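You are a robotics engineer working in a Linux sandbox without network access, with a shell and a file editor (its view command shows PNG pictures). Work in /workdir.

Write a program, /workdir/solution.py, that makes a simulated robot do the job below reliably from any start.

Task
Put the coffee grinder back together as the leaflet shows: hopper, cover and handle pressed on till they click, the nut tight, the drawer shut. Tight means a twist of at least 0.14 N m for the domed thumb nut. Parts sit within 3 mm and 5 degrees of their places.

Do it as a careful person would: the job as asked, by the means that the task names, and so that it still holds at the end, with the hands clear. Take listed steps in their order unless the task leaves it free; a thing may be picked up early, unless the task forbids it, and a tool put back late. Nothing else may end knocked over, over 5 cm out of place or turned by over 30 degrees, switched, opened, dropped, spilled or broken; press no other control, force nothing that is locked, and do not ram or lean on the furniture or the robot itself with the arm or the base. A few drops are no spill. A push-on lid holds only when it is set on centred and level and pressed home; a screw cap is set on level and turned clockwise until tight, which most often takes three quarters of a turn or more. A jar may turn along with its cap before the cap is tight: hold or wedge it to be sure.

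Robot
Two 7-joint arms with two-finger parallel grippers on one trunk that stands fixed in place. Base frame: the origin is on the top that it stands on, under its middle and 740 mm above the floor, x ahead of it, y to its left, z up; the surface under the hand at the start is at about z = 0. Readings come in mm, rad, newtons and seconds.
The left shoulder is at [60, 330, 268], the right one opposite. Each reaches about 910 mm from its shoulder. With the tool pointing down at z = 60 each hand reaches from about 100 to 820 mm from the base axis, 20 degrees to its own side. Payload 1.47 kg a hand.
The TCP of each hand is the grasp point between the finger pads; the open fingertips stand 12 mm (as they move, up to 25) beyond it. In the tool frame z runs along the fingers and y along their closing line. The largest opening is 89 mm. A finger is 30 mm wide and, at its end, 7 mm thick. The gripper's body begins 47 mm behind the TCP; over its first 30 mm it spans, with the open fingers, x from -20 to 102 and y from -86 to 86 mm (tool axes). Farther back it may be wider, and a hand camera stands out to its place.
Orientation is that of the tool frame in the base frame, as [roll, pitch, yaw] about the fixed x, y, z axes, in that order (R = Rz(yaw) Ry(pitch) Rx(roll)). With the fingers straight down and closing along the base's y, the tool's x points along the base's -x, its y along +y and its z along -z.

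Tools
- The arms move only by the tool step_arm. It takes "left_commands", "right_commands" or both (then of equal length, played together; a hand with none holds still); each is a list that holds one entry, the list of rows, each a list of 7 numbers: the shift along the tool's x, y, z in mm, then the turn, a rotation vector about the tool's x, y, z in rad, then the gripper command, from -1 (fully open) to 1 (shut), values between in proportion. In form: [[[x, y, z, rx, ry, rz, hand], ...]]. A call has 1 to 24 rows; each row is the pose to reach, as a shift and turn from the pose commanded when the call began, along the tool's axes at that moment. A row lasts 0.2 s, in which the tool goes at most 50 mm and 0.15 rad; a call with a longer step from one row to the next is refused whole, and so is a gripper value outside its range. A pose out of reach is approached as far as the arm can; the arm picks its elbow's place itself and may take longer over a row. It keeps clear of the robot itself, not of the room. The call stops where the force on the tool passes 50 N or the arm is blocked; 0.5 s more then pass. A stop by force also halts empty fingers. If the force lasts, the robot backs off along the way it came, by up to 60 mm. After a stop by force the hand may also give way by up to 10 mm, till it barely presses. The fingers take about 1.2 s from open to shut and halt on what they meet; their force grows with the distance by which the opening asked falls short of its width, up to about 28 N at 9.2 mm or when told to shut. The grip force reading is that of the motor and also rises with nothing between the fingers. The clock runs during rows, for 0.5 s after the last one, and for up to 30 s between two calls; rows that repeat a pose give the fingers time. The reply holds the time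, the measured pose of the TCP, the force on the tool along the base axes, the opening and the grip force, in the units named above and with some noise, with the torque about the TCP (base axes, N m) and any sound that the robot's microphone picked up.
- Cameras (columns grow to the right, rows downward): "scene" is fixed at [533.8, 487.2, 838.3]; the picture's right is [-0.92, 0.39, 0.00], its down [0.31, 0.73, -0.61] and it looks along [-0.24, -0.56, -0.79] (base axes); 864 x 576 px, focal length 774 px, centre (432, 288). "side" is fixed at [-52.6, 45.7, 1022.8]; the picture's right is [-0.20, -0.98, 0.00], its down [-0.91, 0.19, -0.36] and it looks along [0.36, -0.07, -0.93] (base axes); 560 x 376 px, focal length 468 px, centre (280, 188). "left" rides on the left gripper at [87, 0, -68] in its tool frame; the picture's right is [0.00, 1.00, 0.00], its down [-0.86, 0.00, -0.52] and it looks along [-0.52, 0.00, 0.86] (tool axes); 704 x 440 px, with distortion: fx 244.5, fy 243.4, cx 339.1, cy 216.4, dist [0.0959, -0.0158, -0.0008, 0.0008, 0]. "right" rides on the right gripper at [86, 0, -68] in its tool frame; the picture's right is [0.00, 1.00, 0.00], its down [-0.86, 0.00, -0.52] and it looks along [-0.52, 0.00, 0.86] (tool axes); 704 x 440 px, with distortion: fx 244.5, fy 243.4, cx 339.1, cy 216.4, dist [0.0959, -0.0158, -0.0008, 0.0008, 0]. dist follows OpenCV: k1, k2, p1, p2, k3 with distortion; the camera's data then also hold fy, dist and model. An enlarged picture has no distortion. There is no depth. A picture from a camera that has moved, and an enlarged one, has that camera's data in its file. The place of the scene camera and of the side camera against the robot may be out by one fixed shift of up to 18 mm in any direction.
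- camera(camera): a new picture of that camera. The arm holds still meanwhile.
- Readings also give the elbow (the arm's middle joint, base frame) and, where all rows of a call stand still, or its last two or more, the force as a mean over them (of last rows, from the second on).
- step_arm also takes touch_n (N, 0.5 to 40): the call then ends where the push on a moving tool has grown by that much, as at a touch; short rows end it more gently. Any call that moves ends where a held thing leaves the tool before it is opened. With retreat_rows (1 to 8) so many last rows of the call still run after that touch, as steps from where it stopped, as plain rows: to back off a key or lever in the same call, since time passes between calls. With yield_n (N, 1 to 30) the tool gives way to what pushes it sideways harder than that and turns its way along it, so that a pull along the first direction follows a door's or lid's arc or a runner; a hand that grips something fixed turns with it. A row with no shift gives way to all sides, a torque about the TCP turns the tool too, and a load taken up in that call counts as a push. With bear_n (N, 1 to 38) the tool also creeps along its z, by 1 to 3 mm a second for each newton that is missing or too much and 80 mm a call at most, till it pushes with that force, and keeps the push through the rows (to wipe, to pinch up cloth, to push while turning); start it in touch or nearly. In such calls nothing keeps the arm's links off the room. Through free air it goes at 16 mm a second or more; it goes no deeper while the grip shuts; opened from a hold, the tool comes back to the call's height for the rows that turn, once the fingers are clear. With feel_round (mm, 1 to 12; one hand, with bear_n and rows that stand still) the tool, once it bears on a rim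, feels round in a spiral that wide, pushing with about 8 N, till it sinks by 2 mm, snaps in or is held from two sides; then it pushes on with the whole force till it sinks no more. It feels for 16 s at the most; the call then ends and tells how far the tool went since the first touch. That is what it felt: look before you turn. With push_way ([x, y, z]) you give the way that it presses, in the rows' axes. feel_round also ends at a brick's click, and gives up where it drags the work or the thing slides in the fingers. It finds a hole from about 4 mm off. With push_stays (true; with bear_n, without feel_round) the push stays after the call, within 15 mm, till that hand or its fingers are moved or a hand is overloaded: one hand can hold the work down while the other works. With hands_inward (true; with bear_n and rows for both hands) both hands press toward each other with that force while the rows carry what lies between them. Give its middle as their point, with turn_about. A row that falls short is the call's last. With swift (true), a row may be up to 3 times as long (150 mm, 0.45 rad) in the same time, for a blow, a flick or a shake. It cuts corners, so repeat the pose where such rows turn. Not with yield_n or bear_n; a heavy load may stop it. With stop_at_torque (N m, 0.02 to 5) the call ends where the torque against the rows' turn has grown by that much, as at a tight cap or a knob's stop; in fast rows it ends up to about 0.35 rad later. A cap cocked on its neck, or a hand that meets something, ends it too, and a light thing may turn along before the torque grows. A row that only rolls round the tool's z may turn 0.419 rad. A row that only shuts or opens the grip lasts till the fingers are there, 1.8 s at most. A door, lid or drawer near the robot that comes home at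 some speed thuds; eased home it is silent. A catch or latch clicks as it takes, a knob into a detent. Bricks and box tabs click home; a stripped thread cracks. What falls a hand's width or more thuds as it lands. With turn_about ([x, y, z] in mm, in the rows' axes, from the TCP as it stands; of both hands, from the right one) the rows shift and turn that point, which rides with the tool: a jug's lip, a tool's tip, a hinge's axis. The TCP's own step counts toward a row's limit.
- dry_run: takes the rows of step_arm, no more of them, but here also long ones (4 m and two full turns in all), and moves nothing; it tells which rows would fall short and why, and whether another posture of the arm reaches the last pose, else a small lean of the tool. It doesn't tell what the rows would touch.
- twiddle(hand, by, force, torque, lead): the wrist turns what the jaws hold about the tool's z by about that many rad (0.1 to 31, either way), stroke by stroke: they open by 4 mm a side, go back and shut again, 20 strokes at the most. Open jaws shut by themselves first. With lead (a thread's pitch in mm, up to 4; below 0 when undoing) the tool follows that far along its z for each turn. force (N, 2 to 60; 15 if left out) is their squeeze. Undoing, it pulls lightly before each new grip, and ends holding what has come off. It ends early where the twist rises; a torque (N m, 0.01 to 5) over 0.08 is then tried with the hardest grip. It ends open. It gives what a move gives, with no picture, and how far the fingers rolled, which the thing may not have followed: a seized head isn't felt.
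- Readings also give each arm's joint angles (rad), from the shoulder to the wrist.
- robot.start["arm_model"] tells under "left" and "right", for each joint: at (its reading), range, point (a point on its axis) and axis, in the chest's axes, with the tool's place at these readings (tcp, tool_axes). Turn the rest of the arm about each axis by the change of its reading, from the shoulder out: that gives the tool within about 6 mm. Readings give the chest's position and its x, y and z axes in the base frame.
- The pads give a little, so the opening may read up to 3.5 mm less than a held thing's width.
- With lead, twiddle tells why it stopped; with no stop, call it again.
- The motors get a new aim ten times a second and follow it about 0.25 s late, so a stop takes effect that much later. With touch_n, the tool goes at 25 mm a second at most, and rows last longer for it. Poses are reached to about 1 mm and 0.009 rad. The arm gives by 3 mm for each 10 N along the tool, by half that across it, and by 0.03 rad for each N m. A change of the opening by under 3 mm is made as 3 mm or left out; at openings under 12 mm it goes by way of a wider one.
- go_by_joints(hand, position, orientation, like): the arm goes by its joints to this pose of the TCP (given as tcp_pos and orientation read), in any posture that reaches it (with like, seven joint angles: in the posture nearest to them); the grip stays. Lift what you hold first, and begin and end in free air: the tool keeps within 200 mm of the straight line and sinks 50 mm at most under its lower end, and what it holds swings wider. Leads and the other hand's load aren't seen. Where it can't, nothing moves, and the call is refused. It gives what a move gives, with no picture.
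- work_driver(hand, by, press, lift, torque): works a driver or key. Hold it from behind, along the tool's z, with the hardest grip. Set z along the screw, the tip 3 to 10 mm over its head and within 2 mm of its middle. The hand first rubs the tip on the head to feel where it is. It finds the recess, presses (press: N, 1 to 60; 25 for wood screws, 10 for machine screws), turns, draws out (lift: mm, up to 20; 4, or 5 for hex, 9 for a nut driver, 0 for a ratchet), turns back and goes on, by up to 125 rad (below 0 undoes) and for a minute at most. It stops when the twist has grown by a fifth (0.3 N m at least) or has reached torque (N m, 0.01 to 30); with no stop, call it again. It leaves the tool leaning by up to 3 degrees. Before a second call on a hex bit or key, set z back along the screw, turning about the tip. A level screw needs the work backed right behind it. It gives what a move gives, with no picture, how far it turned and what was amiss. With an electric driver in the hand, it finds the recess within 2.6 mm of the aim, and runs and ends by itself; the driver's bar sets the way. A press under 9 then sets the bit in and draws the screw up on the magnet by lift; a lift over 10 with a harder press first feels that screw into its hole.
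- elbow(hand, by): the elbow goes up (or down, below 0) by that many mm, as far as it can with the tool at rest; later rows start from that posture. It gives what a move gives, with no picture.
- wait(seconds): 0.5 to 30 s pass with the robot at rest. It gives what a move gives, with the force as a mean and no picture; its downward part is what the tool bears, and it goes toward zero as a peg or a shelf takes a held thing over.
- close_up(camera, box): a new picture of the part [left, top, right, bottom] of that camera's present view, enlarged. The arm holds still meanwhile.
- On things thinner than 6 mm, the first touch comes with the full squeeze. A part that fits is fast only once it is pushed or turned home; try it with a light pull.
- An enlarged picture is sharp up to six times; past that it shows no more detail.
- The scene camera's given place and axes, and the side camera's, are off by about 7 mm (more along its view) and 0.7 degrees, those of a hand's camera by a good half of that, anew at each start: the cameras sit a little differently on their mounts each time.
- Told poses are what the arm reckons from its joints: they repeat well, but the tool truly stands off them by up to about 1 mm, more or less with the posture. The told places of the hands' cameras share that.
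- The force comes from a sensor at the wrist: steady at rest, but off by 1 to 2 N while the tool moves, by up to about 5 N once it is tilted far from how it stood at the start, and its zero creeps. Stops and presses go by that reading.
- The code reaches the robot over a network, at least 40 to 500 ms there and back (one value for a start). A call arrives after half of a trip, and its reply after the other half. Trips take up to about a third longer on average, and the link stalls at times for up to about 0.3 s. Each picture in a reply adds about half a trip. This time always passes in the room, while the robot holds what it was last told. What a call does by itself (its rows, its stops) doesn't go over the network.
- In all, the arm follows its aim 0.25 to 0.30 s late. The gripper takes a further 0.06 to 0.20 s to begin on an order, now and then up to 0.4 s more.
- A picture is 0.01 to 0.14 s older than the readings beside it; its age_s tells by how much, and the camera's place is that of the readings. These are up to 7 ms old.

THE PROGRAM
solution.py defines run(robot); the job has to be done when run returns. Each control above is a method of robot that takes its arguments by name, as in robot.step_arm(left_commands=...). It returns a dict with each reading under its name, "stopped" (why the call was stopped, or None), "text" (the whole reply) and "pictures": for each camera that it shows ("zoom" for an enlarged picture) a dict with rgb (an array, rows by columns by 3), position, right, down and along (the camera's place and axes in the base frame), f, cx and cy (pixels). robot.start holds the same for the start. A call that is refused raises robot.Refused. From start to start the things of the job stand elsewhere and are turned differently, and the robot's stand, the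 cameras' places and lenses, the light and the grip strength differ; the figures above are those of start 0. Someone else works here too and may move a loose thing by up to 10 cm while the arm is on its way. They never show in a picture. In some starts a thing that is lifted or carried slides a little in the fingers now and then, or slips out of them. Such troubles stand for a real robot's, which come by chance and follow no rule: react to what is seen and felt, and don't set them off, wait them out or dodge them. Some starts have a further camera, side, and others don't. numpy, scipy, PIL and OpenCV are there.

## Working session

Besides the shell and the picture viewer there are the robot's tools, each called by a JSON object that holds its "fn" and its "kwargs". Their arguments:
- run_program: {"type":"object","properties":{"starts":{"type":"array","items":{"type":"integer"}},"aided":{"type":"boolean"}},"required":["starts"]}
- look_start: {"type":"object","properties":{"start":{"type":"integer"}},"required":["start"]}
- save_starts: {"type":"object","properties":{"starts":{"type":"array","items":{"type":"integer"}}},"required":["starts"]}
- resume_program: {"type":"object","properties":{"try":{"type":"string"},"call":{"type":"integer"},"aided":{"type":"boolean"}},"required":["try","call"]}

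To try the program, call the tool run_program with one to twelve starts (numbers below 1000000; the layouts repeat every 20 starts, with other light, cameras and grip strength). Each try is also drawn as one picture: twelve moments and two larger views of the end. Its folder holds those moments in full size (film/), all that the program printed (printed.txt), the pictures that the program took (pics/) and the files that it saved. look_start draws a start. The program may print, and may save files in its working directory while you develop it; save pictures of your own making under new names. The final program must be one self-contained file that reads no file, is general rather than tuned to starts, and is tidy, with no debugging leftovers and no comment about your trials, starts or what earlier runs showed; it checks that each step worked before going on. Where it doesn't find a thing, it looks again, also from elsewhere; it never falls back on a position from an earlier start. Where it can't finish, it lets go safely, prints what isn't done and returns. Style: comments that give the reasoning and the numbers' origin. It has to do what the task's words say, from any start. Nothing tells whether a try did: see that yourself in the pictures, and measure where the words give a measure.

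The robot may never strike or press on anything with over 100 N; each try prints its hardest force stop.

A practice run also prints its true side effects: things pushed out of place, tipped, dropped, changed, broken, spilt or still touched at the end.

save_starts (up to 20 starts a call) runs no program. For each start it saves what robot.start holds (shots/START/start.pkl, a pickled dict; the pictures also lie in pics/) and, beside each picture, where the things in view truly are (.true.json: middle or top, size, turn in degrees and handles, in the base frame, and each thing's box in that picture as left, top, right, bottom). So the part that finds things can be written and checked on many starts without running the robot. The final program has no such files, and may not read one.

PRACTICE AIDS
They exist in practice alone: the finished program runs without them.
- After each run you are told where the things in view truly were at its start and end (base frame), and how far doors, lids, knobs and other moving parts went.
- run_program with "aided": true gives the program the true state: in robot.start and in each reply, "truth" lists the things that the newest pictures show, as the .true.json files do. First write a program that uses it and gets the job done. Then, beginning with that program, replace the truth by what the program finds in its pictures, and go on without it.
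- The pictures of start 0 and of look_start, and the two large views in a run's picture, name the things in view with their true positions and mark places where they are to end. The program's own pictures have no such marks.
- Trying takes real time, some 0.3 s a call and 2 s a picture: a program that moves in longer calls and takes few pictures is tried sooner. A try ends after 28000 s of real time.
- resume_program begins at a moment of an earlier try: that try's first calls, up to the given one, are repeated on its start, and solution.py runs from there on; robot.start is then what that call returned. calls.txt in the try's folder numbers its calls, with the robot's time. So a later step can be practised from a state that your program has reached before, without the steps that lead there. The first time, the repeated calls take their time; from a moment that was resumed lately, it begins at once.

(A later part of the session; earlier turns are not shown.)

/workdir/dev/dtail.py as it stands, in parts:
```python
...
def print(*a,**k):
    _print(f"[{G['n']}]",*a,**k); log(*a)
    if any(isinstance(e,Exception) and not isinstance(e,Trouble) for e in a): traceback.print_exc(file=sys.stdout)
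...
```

View /tmp/m122b.png

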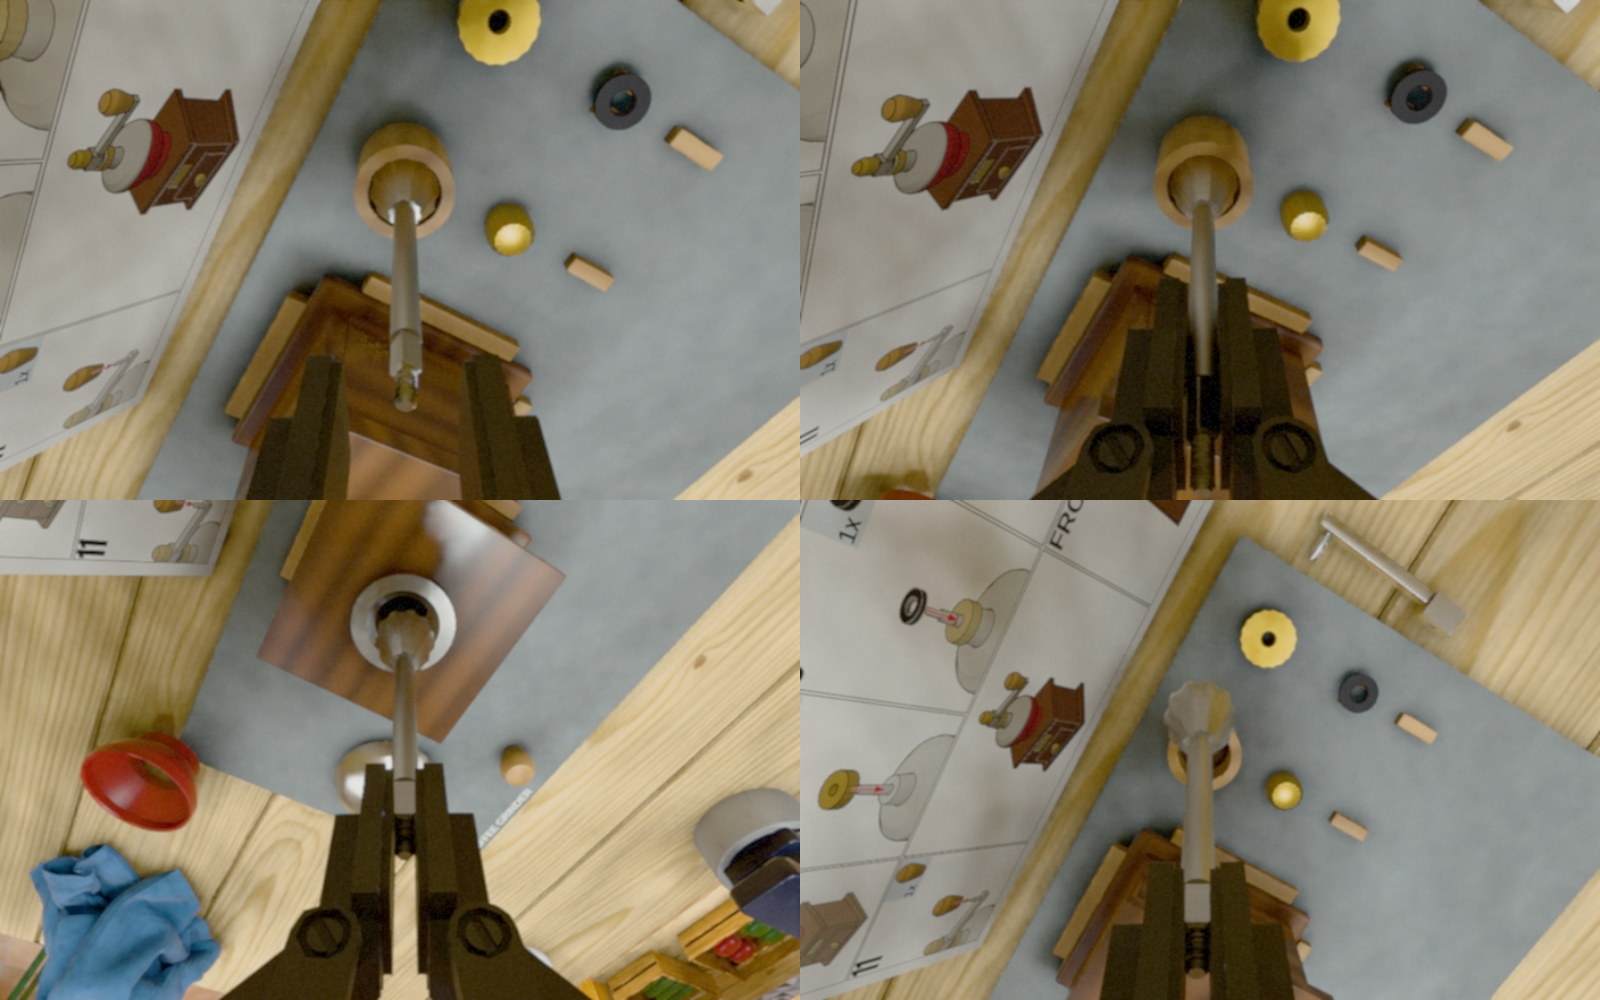

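```bash
cd /workdir; grep -l "seen_in_hand spindle" runs/*/log.txt | wc -l; grep -H "seen_in_hand spindle" runs/*/log.txt | sed 's/runs.//; s/.log.txt//' | cut -c1-200 | tail -70; cat runs/067_start122/pics/373_zoom.json; ls runs/067_start122/pics | head -12; cat dev/base.py 2>/dev/null | head -40
```

```text
12
052_start43:[242 437s]  fit seen_in_hand spindle 0.22 e20 [ 476.1 -177.1   87.9] y-89.6 t2.6 moved [0.3 2.  1.6] 2.3deg TRUE [476.0, -179.0, 86.0] y-90.0 t1
052_start43:[246 443s]  fit seen_in_hand spindle 0.16 e10 [422.4 -52.9 215.6] y-89.2 t1.5 moved [-0.1 -0.6  0.9] 0.7deg TRUE [422.0, -55.0, 213.0] y-90.0 t0
052_start45:[281 465s]  fit seen_in_hand spindle 0.17 e11 [ 472.5 -178.    88. ] y-90.4 t5.1 moved [-2.4  3.1  2. ] 5.6deg TRUE [475.0, -180.0, 86.0] y-90.0 t0
052_start45:[285 470s]  fit seen_in_hand spindle 0.21 e20 [420.1 -56.8 213.4] y-90.3 t0.2 moved [ 1.3 -3.2 -1.9] 5.4deg TRUE [421.0, -56.0, 213.0] y-90.0 t0
052_start48:[389 712s]  fit seen_in_hand spindle 0.18 e13 [ 475.4 -177.6   87.8] y-89.7 t4.5 moved [-1.3  3.3  2. ] 5.1deg TRUE [476.0, -179.0, 86.0] y-90.0 t1
052_start48:[393 718s]  fit seen_in_hand spindle 0.16 e10 [421.3 -54.8 213.6] y-89.2 t1.6 moved [ 0.9 -1.9 -1.4] 3.3deg TRUE [421.0, -55.0, 213.0] y-90.0 t0
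052_start50:[284 492s]  fit seen_in_hand spindle 0.19 e17 [ 474.1 -177.7   87.2] y-90.0 t1.7 moved [-0.5  1.3  2.2] 1.9deg TRUE [475.0, -180.0, 86.0] y-90.0 t0
052_start50:[288 497s]  fit seen_in_hand spindle 0.19 e17 [420.5 -53.2 214.2] y-90.0 t0.2 moved [ 0.7 -0.8 -1.2] 1.7deg TRUE [421.0, -54.0, 214.0] y-90.0 t0
052_start54:[274 550s]  fit seen_in_hand spindle 0.24 e25 [ 474.2 -177.5   86.9] y-89.7 t1.2 moved [-0.4  1.1  1.1] 1.7deg TRUE [475.0, -180.0, 86.0] y-90.0 t0
052_start54:[278 556s]  fit seen_in_hand spindle 0.20 e20 [420.8 -53.9 214.3] y-90.1 t0.4 moved [ 0.3 -0.9 -0.3] 1.5deg TRUE [422.0, -55.0, 214.0] y-90.0 t1
052_start55:[250 449s]  fit seen_in_hand spindle 0.24 e27 [ 472.8 -179.4   87.4] y-90.1 t1.7 moved [-1.3  0.9  0. ] 2.1deg TRUE [475.0, -180.0, 86.0] y-90.0 t0
052_start55:[254 454s]  fit seen_in_hand spindle 0.15 e10 [419.2 -55.1 212.7] y-90.0 t0.4 moved [ 0.1 -1.2 -0.9] 1.7deg TRUE [421.0, -55.0, 212.0] y-90.0 t0
054_start1001:[385 670s]  fit seen_in_hand spindle 0.17 e10 [ 421.9 -226.3   89.3] y-90.1 t6.8 moved [-2.3  4.3  3.6] 7.0deg TRUE [425.0, -230.0, 86.0] y-90.0 t0
054_start1001:[389 675s]  fit seen_in_hand spindle 0.14 e8 [ 370.9 -105.2  214. ] y-89.9 t0.4 moved [ 1.8 -3.4 -3.5] 6.7deg TRUE [372.0, -105.0, 214.0] y-90.0 t0
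054_start70:[361 681s]  fit seen_in_hand spindle 0.21 e19 [ 474.2 -177.4   87.7] y-90.5 t2.2 moved [-0.7  1.   1.5] 1.8deg TRUE [475.0, -180.0, 86.0] y-90.0 t0
054_start70:[365 686s]  fit seen_in_hand spindle 0.22 e23 [420.5 -53.5 213.6] y-90.5 t0.5 moved [ 0.4 -1.4 -1.5] 2.2deg TRUE [421.0, -55.0, 213.0] y-90.0 t1
060_start1001:[298 508s]  fit seen_in_hand spindle 0.27 e27 [ 423.8 -229.2   87.6] y-90.0 t2.0 moved [-0.3  1.4  0.5] 2.0deg TRUE [425.0, -230.0, 86.0] y-90.0 t0
060_start1001:[302 512s]  fit seen_in_hand spindle 0.16 e11 [ 370.5 -105.3  212.9] y-90.4 t0.3 moved [ 0.1 -1.2 -0.9] 1.7deg TRUE [371.0, -105.0, 212.0] y-90.0 t0
060_start57:[239 465s]  fit seen_in_hand spindle 0.23 e20 [ 473.6 -179.7   87.3] y-90.2 t2.0 moved [-1.   1.   1.4] 2.0deg TRUE [475.0, -180.0, 86.0] y-90.0 t0
060_start57:[243 470s]  fit seen_in_hand spindle 0.20 e18 [418.5 -55.6 213.5] y-89.7 t0.5 moved [-0.1 -1.3 -1.4] 1.9deg TRUE [419.0, -55.0, 213.0] y-89.0 t0
060_start58:[314 559s]  fit seen_in_hand spindle 0.20 e18 [ 473.3 -179.    86.9] y-89.7 t1.6 moved [-1.1  0.8  1.3] 1.9deg TRUE [475.0, -180.0, 86.0] y-90.0 t0
060_start58:[318 564s]  fit seen_in_hand spindle 0.14 e7 [419.3 -56.1 214.3] y-89.7 t0.5 moved [ 0.1 -0.9 -0.3] 1.2deg TRUE [421.0, -56.0, 214.0] y-90.0 t0
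060_start59:[289 521s]  fit seen_in_hand spindle 0.15 e8 [ 471.2 -174.5   88.8] y-90.3 t7.8 moved [-3.1  4.8  3.2] 8.2deg TRUE [475.0, -180.0, 86.0] y-90.0 t0
060_start59:[293 526s]  fit seen_in_hand spindle 0.20 e20 [420.1 -54.5 214. ] y-90.1 t0.6 moved [-0.2  0.5  0.5] 0.7deg TRUE [421.0, -55.0, 214.0] y-90.0 t0
{"position": [465.5, -127.4, 335.6], "right": [-0.866, -0.5, 0.0036], "down": [-0.4256, 0.7409, 0.5195], "along": [-0.2624, 0.4484, -0.8544], "f": 415.1, "cx": 359.3, "cy": 182.9, "age_s": 0.029}000_left.json
000_left.png
000_right.json
000_right.png
000_scene.json
000_scene.png
000_side.json
000_side.png
003_zoom.json
003_zoom.png
006_zoom.json
006_zoom.png
import math, json, pickle
import numpy as np, cv2
from scipy.spatial.transform import Rotation as Rot

def rpy(o): return Rot.from_euler('xyz', o).as_matrix()
def Rz(a): return Rot.from_rotvec([0,0,a]).as_matrix()
def Ry(a): return Rot.from_rotvec([0,a,0]).as_matrix()
def Rx(a): return Rot.from_rotvec([a,0,0]).as_matrix()
DOWN = np.diag([-1.,1.,-1.])
def down(yaw=0.): return Rz(yaw)@DOWN
def project(pic,P):
    P=np.asarray(P,float); d=P-pic['position']
    x=d@pic['right']; y=d@pic['down']; z=d@pic['along']
    x=x/z;y=y/z
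    if 'dist' in pic:
        k1,k2,p1,p2,k3=pic['dist']; r2=x*x+y*y; g=1+k1*r2+k2*r2*r2
        x,y=x*g+2*p1*x*y+p2*(r2+2*x*x), y*g+p1*(r2+2*y*y)+2*p2*x*y
    return np.stack([x*pic['f']+pic['cx'],y*pic.get('fy',pic['f'])+pic['cy']],-1)

class Arm:
    def __init__(s,robot,hand):
        s.robot=robot; s.hand=hand; s.grip=-1.; s.last=robot.start; s.sync(robot.start)
        s.grip=1-2*robot.start[hand+'_finger_gap']/89 if robot.start[hand+'_finger_gap']<87 else -1.
    def sync(s,r):
        s.last=r; s.p=np.array(r[s.hand+'_tcp_pos'],float); s.R=rpy(r[s.hand+'_orientation'])
    def read(s,r):
        s.last=r
        s.mp=np.array(r[s.hand+'_tcp_pos'],float); s.mR=rpy(r[s.hand+'_orientation']); s.F=np.array(r[s.hand+'_ft_force']); s.gap=r[s.hand+'_finger_gap']
    def move(s,p=None,R=None,grip=None,step=40,ang=0.14,hold=0,**kw):
        p=s.p if p is None else np.array(p,float); R=s.R if R is None else R
        g=s.grip if grip is None else grip
        rv=Rot.from_matrix(s.R.T@R).as_rotvec()
        n=max(1,int(math.ceil(max(np.linalg.norm(p-s.p)/step,np.linalg.norm(rv)/ang))))
        poses=[(s.p+(p-s.p)*i/n, s.R@Rot.from_rotvec(rv*i/n).as_matrix()) for i in range(1,n+1)]+[(p,R)]*hold
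        while poses:
            ch,poses=poses[:24],poses[24:]
            rows=[[*(s.R.T@(q-s.p)),*Rot.from_matrix(s.R.T@Q).as_rotvec(),g] for q,Q in ch]
            rows=[[float(v) for v in r] for r in rows]
            r=s.robot.step_arm(**{s.hand+'_commands':[rows]},**kw)
            s.grip=g; s.read(r)
```

```bash
cd /workdir; for d in runs/06[5-7]_start*; do echo "== $d: $(grep -v '^Done' $d/printed.txt | tr '\n' ';')"; done; cat dev/ecommon.py | head -40; cat dev/p0_doc.txt
```

```text
== runs/065_start106: 
== runs/065_start107: Trying again: there is no way to move the nut to a free place;Trying again: there is no way to move the nut to a free place;Trying again: there is no way to move the nut to a free place;Trying again: there is no way to move the nut to a free place;Trying again: there is no way to move the nut to a free place;Trying again: there is no way to move the nut to a free place;Not done: nut, handle, last check;
== runs/065_start108: Trying again: it slipped out of the fingers;
== runs/065_start109: Trying again: the drawer is no longer where it was;Trying again: it slipped out of the fingers;Trying again: it slipped out of the fingers;
== runs/065_start110: Trying again: the drawer does not find its sill;Trying again: the ring is no longer where it was;Trying again: it slipped out of the fingers;Trying again: it slipped out of the fingers;
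== runs/065_start111: 
== runs/066_start112: Trying again: the fingers missed the nut;
== runs/066_start113: Trying again: it slipped out of the fingers;Trying again: the fingers missed the nut;Trying again: it slipped out of the fingers;Trying again: it slipped out of the fingers;
== runs/066_start114: 
== runs/066_start115: Trying again: the handle is no longer where it was;
== runs/066_start117: 
== runs/066_start127: Trying again: it slipped out of the fingers;Trying again: the nut is no longer where it was;Trying again: the crank does not sit in its place;Trying again: the crank does not go in;Trying again: it slipped out of the fingers;
== runs/067_start116: 
== runs/067_start118: 
== runs/067_start119: Trying again: it slipped out of the fingers;
== runs/067_start120: Trying again: the nut is no longer where it was;
== runs/067_start121: 
== runs/067_start122: Trying again: the spindle does not go in;While making safe: there is no way to move the spindle to a free place;While making safe: there is no way to move the spindle to a free place;Trying again: it slipped out of the fingers;Trying again: the spindle can't be found;Trying again: the spindle can't be found;Trying again: the spindle can't be found;Trying again: the spindle can't be found;Not done: spindle, hopper, cover, collar, washer, crank, nut, handle, last check;
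== runs/067_start123: Trying again: it slipped out of the fingers;
== runs/067_start124: Trying again: it slipped out of the fingers;Trying again: the cover is no longer where it was;
YAWS=np.arange(24)*math.pi/12
def thread_on(job,name,z,yaws,extra=0):
    hand=job.hand; H=job.things['housing'][1]; S=job.things['spindle'][1]
    tip=apply(S,152.3*Z)
    job.pick(name); st(job)
    goal=job.tool_for(shift(tip[0],tip[1],H[2,3]+z)@turn(yaw_of(S)*Z),hand.load[1],yaws,60)
    up=tip[2]-goal[2,3]
    hand.travel(shift(0,0,up+15)@goal@inv(hand.load[1]))
    job.look_in_hand(name)
    tool=goal@inv(hand.load[1])
    hand.settle(shift(0,0,up+3)@tool); scene_zoom(job,tip,30)
    SHOW(hand.look(tip,25),[(SPINDLE,S),(hand.load[0],hand.T@hand.load[1])])
    save(job,name+'over')
    hand.line(shift(0,0,-4)@tool,2,touch_n=4); st(job,name+' down'); print((inv(H)@hand.T@hand.load[1])[:3,3])
    tell(job,name,'spindle')
    return goal
def drop(job,name,goal,gap):
    hand=job.hand
    hand.set_gap(gap); job.things[name]=hand.load[0],goal; hand.load=None
    hand.line(shift(0,0,55)@hand.T); tell(job,name,'spindle')

def press(job,force,way=-Z,rows=15):
    hand=job.hand
    hand.play([hand.T]*rows,bear_n=force,push_way=(way@hand.T[:3,:3]).tolist()); st(job,f'bear {force}')
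"""Puts the coffee grinder together in the leaflet's order: drawer, burr ring, spindle, hopper, cover,
collar, washer, crank, nut, handle.

Seeing. There is no depth, and the fixed cameras are too coarse for fits with 1 mm of play. So each
part is modelled as boxes and turned solids, and the model's edges are fitted to enlarged pictures
that a hand camera takes from several sides. The housing is found first; it gives the frame for the
bench, and serves to calibrate the camera on its mount.

Moving. Grips and ways are chosen against a model of the room and of both arms. The left hand builds;
the right one holds the crank while the nut is tightened. Near things the hand moves by touch.

Checking. Each step begins by looking for its part and ends by measuring it in its seat. Push fits
have to be heard to click, and the nut has to bear the twist. A step that fails is tried again from
how things then are. Lengths are in mm, angles in rad and forces in N.
"""
```

```bash
cd /workdir; cat > dev/pm.py <<'E'
import glob,os,cv2,numpy as np,sys
d,a,b=sys.argv[1],int(sys.argv[2]),int(sys.argv[3])
fs=sorted(glob.glob(d+'/pics/*_zoom.png'),key=lambda f:int(os.path.basename(f).split('_')[0]))
calls=[l.split() for l in open(d+'/calls.txt')]
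cu=[c for c in calls if c[-1]=='close_up']
sel=[(f,c) for f,c in zip(fs,cu) if a<=int(c[0])<=b]
ims=[]
for f,c in sel:
    im=cv2.imread(f); im=cv2.resize(im,(352,220),interpolation=cv2.INTER_AREA); im=(255*(im/255.)**0.75).astype(np.uint8); cv2.putText(im,c[0]+' '+os.path.basename(f)[:4],(3,16),0,0.55,(0,255,255),2); ims.append(im)
while len(ims)%4: ims.append(np.zeros_like(ims[0]))
cv2.imwrite('/tmp/pm.png',np.vstack([np.hstack(ims[i:i+4]) for i in range(0,len(ims),4)]))
print(len(sel))
E
for s in 112 113; do grep -n twiddle runs/066_start$s/calls.txt | head -1; done
n=$(grep twiddle runs/066_start112/calls.txt | head -1 | cut -d' ' -f1); sed -n "$((n-150)),${n}p" runs/066_start112/calls.txt | awk '{printf "%s:%s ",$1,substr($4,1,2)}'; python3 dev/pm.py runs/066_start112 $((n-150)) $((n-55))
```

```text
844:844 1527.4 s twiddle
1001:1001 1815.4 s twiddle
694:cl 695:go 696:go 697:cl 698:go 699:go 700:cl 701:go 702:cl 703:go 704:cl 705:go 706:go 707:cl 708:go 709:go 710:go 711:cl 712:go 713:go 714:cl 715:go 716:go 717:cl 718:go 719:cl 720:go 721:go 722:cl 723:go 724:cl 725:go 726:cl 727:go 728:go 729:cl 730:go 731:cl 732:go 733:cl 734:go 735:go 736:cl 737:go 738:cl 739:go 740:cl 741:go 742:cl 743:go 744:go 745:go 746:cl 747:go 748:go 749:cl 750:go 751:go 752:go 753:cl 754:go 755:go 756:cl 757:go 758:cl 759:go 760:cl 761:go 762:cl 763:go 764:cl 765:st 766:st 767:go 768:go 769:cl 770:st 771:st 772:st 773:st 774:st 775:st 776:st 777:st 778:st 779:st 780:st 781:cl 782:st 783:go 784:go 785:go 786:cl 787:wa 788:st 789:st 790:st 791:st 792:st 793:wa 794:st 795:wa 796:st 797:st 798:st 799:st 800:st 801:st 802:wa 803:st 804:st 805:st 806:st 807:st 808:st 809:st 810:st 811:st 812:go 813:cl 814:go 815:cl 816:go 817:cl 818:go 819:cl 820:go 821:cl 822:go 823:cl 824:go 825:go 826:st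 827:st 828:go 829:go 830:st 831:st 832:st 833:st 834:st 835:st 836:st 837:go 838:go 839:st 840:st 841:st 842:st 843:st 844:tw 31
```

View /tmp/pm.png

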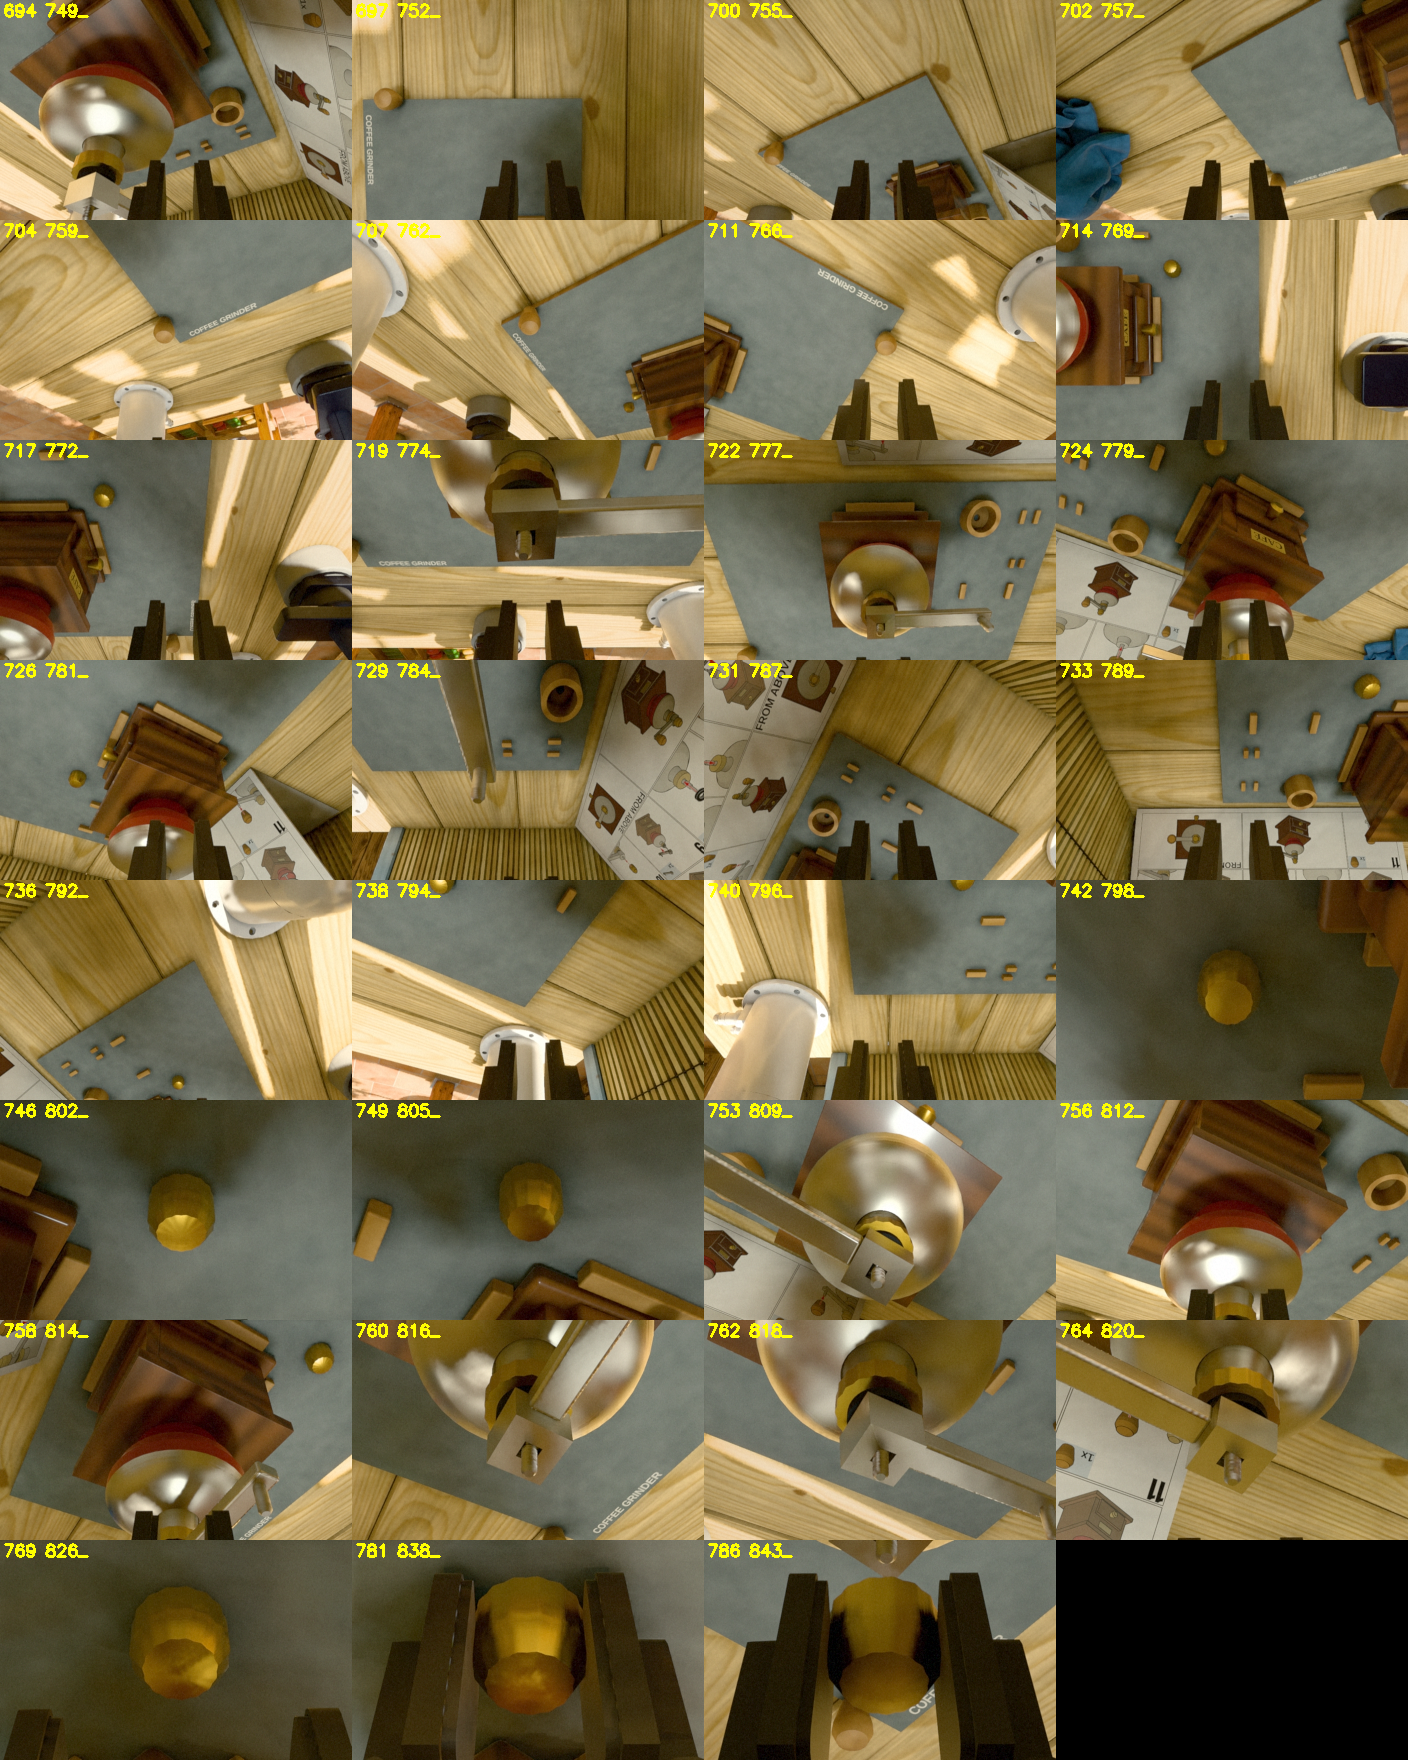

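```bash
cd /workdir; python3 dev/pm.py runs/066_start112 635 693; cp /tmp/pm.png /tmp/pm112.png; sed -n "635,693p" runs/066_start112/calls.txt | awk '{printf "%s:%s ",$1,substr($4,1,2)}'; echo; sed -n "740,1001p" runs/066_start113/calls.txt | awk '{printf "%s:%s ",$1,substr($4,1,2)}'
```

```text
14
635:go 636:cl 637:go 638:go 639:go 640:go 641:cl 642:go 643:go 644:go 645:cl 646:go 647:go 648:cl 649:go 650:cl 651:go 652:cl 653:go 654:cl 655:go 656:cl 657:st 658:st 659:go 660:go 661:go 662:go 663:cl 664:st 665:st 666:st 667:st 668:st 669:st 670:st 671:st 672:st 673:st 674:st 675:st 676:st 677:st 678:st 679:go 680:cl 681:go 682:cl 683:go 684:go 685:go 686:cl 687:go 688:cl 689:go 690:cl 691:go 692:go 693:go 
740:go 741:go 742:cl 743:go 744:go 745:go 746:cl 747:go 748:go 749:cl 750:go 751:go 752:cl 753:go 754:go 755:go 756:cl 757:go 758:go 759:cl 760:go 761:cl 762:go 763:cl 764:go 765:cl 766:go 767:cl 768:st 769:st 770:go 771:go 772:go 773:go 774:go 775:go 776:cl 777:st 778:st 779:st 780:st 781:st 782:st 783:st 784:st 785:st 786:st 787:st 788:st 789:st 790:st 791:st 792:go 793:cl 794:go 795:cl 796:go 797:go 798:go 799:cl 800:go 801:go 802:cl 803:go 804:go 805:cl 806:go 807:cl 808:go 809:cl 810:go 811:go 812:cl 813:go 814:go 815:cl 816:go 817:go 818:cl 819:go 820:go 821:cl 822:go 823:go 824:cl 825:go 826:cl 827:go 828:cl 829:go 830:cl 831:st 832:st 833:go 834:go 835:go 836:cl 837:st 838:st 839:st 840:st 841:st 842:st 843:st 844:st 845:st 846:st 847:st 848:cl 849:st 850:st 851:st 852:st 853:st 854:go 855:cl 856:go 857:go 858:go 859:cl 860:go 861:go 862:cl 863:go 864:cl 865:go 866:go 867:cl 868:go 869:cl 870:go 871:go 872:go 873:cl 874:go 875:go 876:cl 877:go 878:cl 879:go 880:cl 881:go 882:cl 883:go 884:cl 885:st 886:st 887:go 888:go 889:cl 890:st 891:st 892:st 893:st 894:st 895:st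 896:st 897:st 898:cl 899:st 900:st 901:st 902:st 903:st 904:go 905:cl 906:go 907:go 908:go 909:cl 910:go 911:go 912:cl 913:go 914:cl 915:go 916:go 917:go 918:cl 919:go 920:cl 921:go 922:go 923:go 924:cl 925:go 926:go 927:cl 928:go 929:cl 930:go 931:cl 932:go 933:cl 934:go 935:cl 936:st 937:st 938:go 939:go 940:cl 941:st 942:st 943:st 944:st 945:st 946:st 947:st 948:st 949:st 950:st 951:st 952:cl 953:st 954:go 955:go 956:cl 957:wa 958:st 959:st 960:st 961:st 962:st 963:st 964:st 965:st 966:go 967:cl 968:go 969:cl 970:go 971:cl 972:go 973:cl 974:go 975:cl 976:go 977:cl 978:go 979:go 980:st 981:st 982:go 983:go 984:st 985:st 986:st 987:st 988:st 989:st 990:st 991:st 992:st 993:st 994:go 995:go 996:st 997:st 998:st 999:st 1000:st 1001:tw 
```

View /tmp/pm112.png

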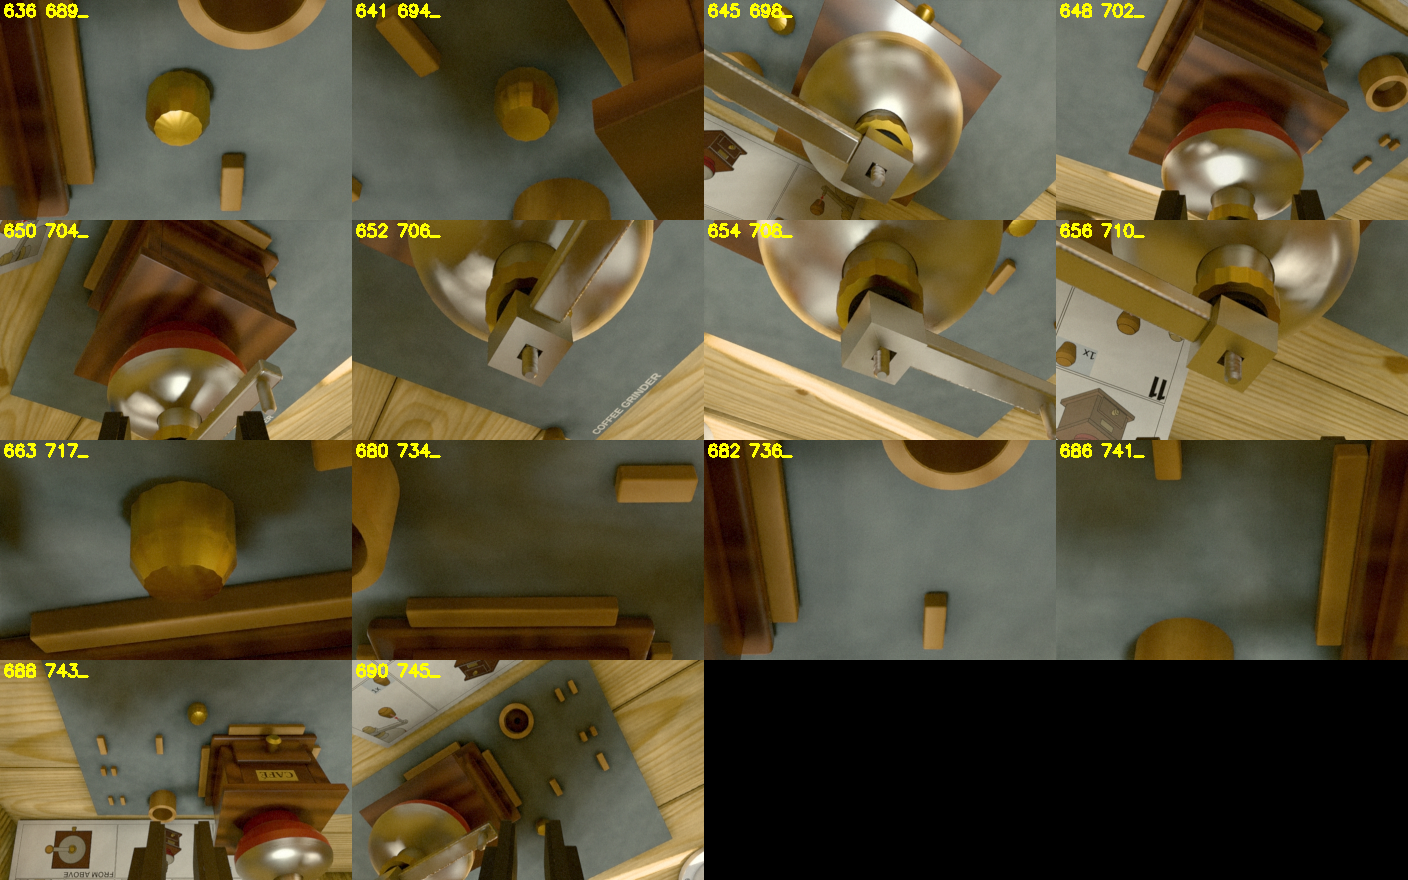

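```bash
cd /workdir; cat runs/066_start127/printed.txt; grep twiddle runs/066_start127/calls.txt | head -1;  awk '{printf "%s ",($1%25==0? "["$1"]":"") substr($4,1,1)}' runs/066_start127/calls.txt | sed 's/ //g' | fold -w 200 | tail -n +3
```

```text
Done: finding the grinder
Trying again: it slipped out of the fingers
Done: drawer
Done: burr ring
Trying again: the nut is no longer where it was
Done: spindle
Done: hopper
Done: cover
Done: collar
Done: washer
Trying again: the crank does not sit in its place
Trying again: the crank does not go in
Trying again: it slipped out of the fingers
Done: crank
Done: nut
Done: handle
Done: last check
1095 2106.5 s twiddle
cgcssgcssss[350]ssssssscsggcwssssssssssss[375]sggcgcggcssggggssssswswss[400]sssssssgggcggcgcggcgcgcgc[425]ggcgggcgcgcgcssggcsssssss[450]sssscsgggcwsssssssssssgcg[475]cgcggcgcggcgcgcgcssgsssss[500]wsws
ssssssssgcgcgcggcgcgc[525]ggcgcgcgcgcgcssggcsssssss[550]csggcwsssssssssgcgcgcggcg[575]gcgggcggcgggcgggcgcgcgcss[600]ggcssssssssssscsggcwsssss[625]ssssgcgcgcggcgcgcggcggcgg[650]cgcgcgcssggcsssssssssssc
s[675]ggggcwssssssssssgcgcgcssg[700]cgcgcggcggcggcgcgcgcssgcs[725]sssssssssscsggcwssssswsss[750]ssswsssssswsssssswssssssw[775]sssswsssssswssswsssssswss[800]sssswsssssswsssssswssssss[825]wsssssswssssss
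wsssssswsss[850]ssswsssgggcsssssssgcgcgcg[875]ggcgcggcgcgcgcssggcssssss[900]ssssscsssssgcgcgcgcgcgcgc[925]gcgcgcgcgcssggcssssssssss[950]scsggggcwssssssssssgcgcgg[975]cgggcggcggcggcgcgcggcggcg[1000]ggc
ggcggcgcgcgcgcssgggcss[1025]ssssscsgggcwssssswssssssw[1050]sssssssssgcgcggcgcgcgcggs[1075]sggssssssssssggssssstssts[1100]ssstsssstssssssgggggcgcgc[1125]gcggcgcgcgcgcssgggcssssss[1150]ssssscsgggcwsssss
ssssgcgc[1175]gcssggsssssssssssssssssss[1200]sggggcgcgcssgsssssssssssg[1225]cgcgcg
```

```bash
cd /workdir; python3 dev/pm.py runs/066_start127 660 760 ; cp /tmp/pm.png /tmp/pm127a.png; python3 dev/pm.py runs/066_start127 855 975; cp /tmp/pm.png /tmp/pm127b.png
```

```text
18
30
```

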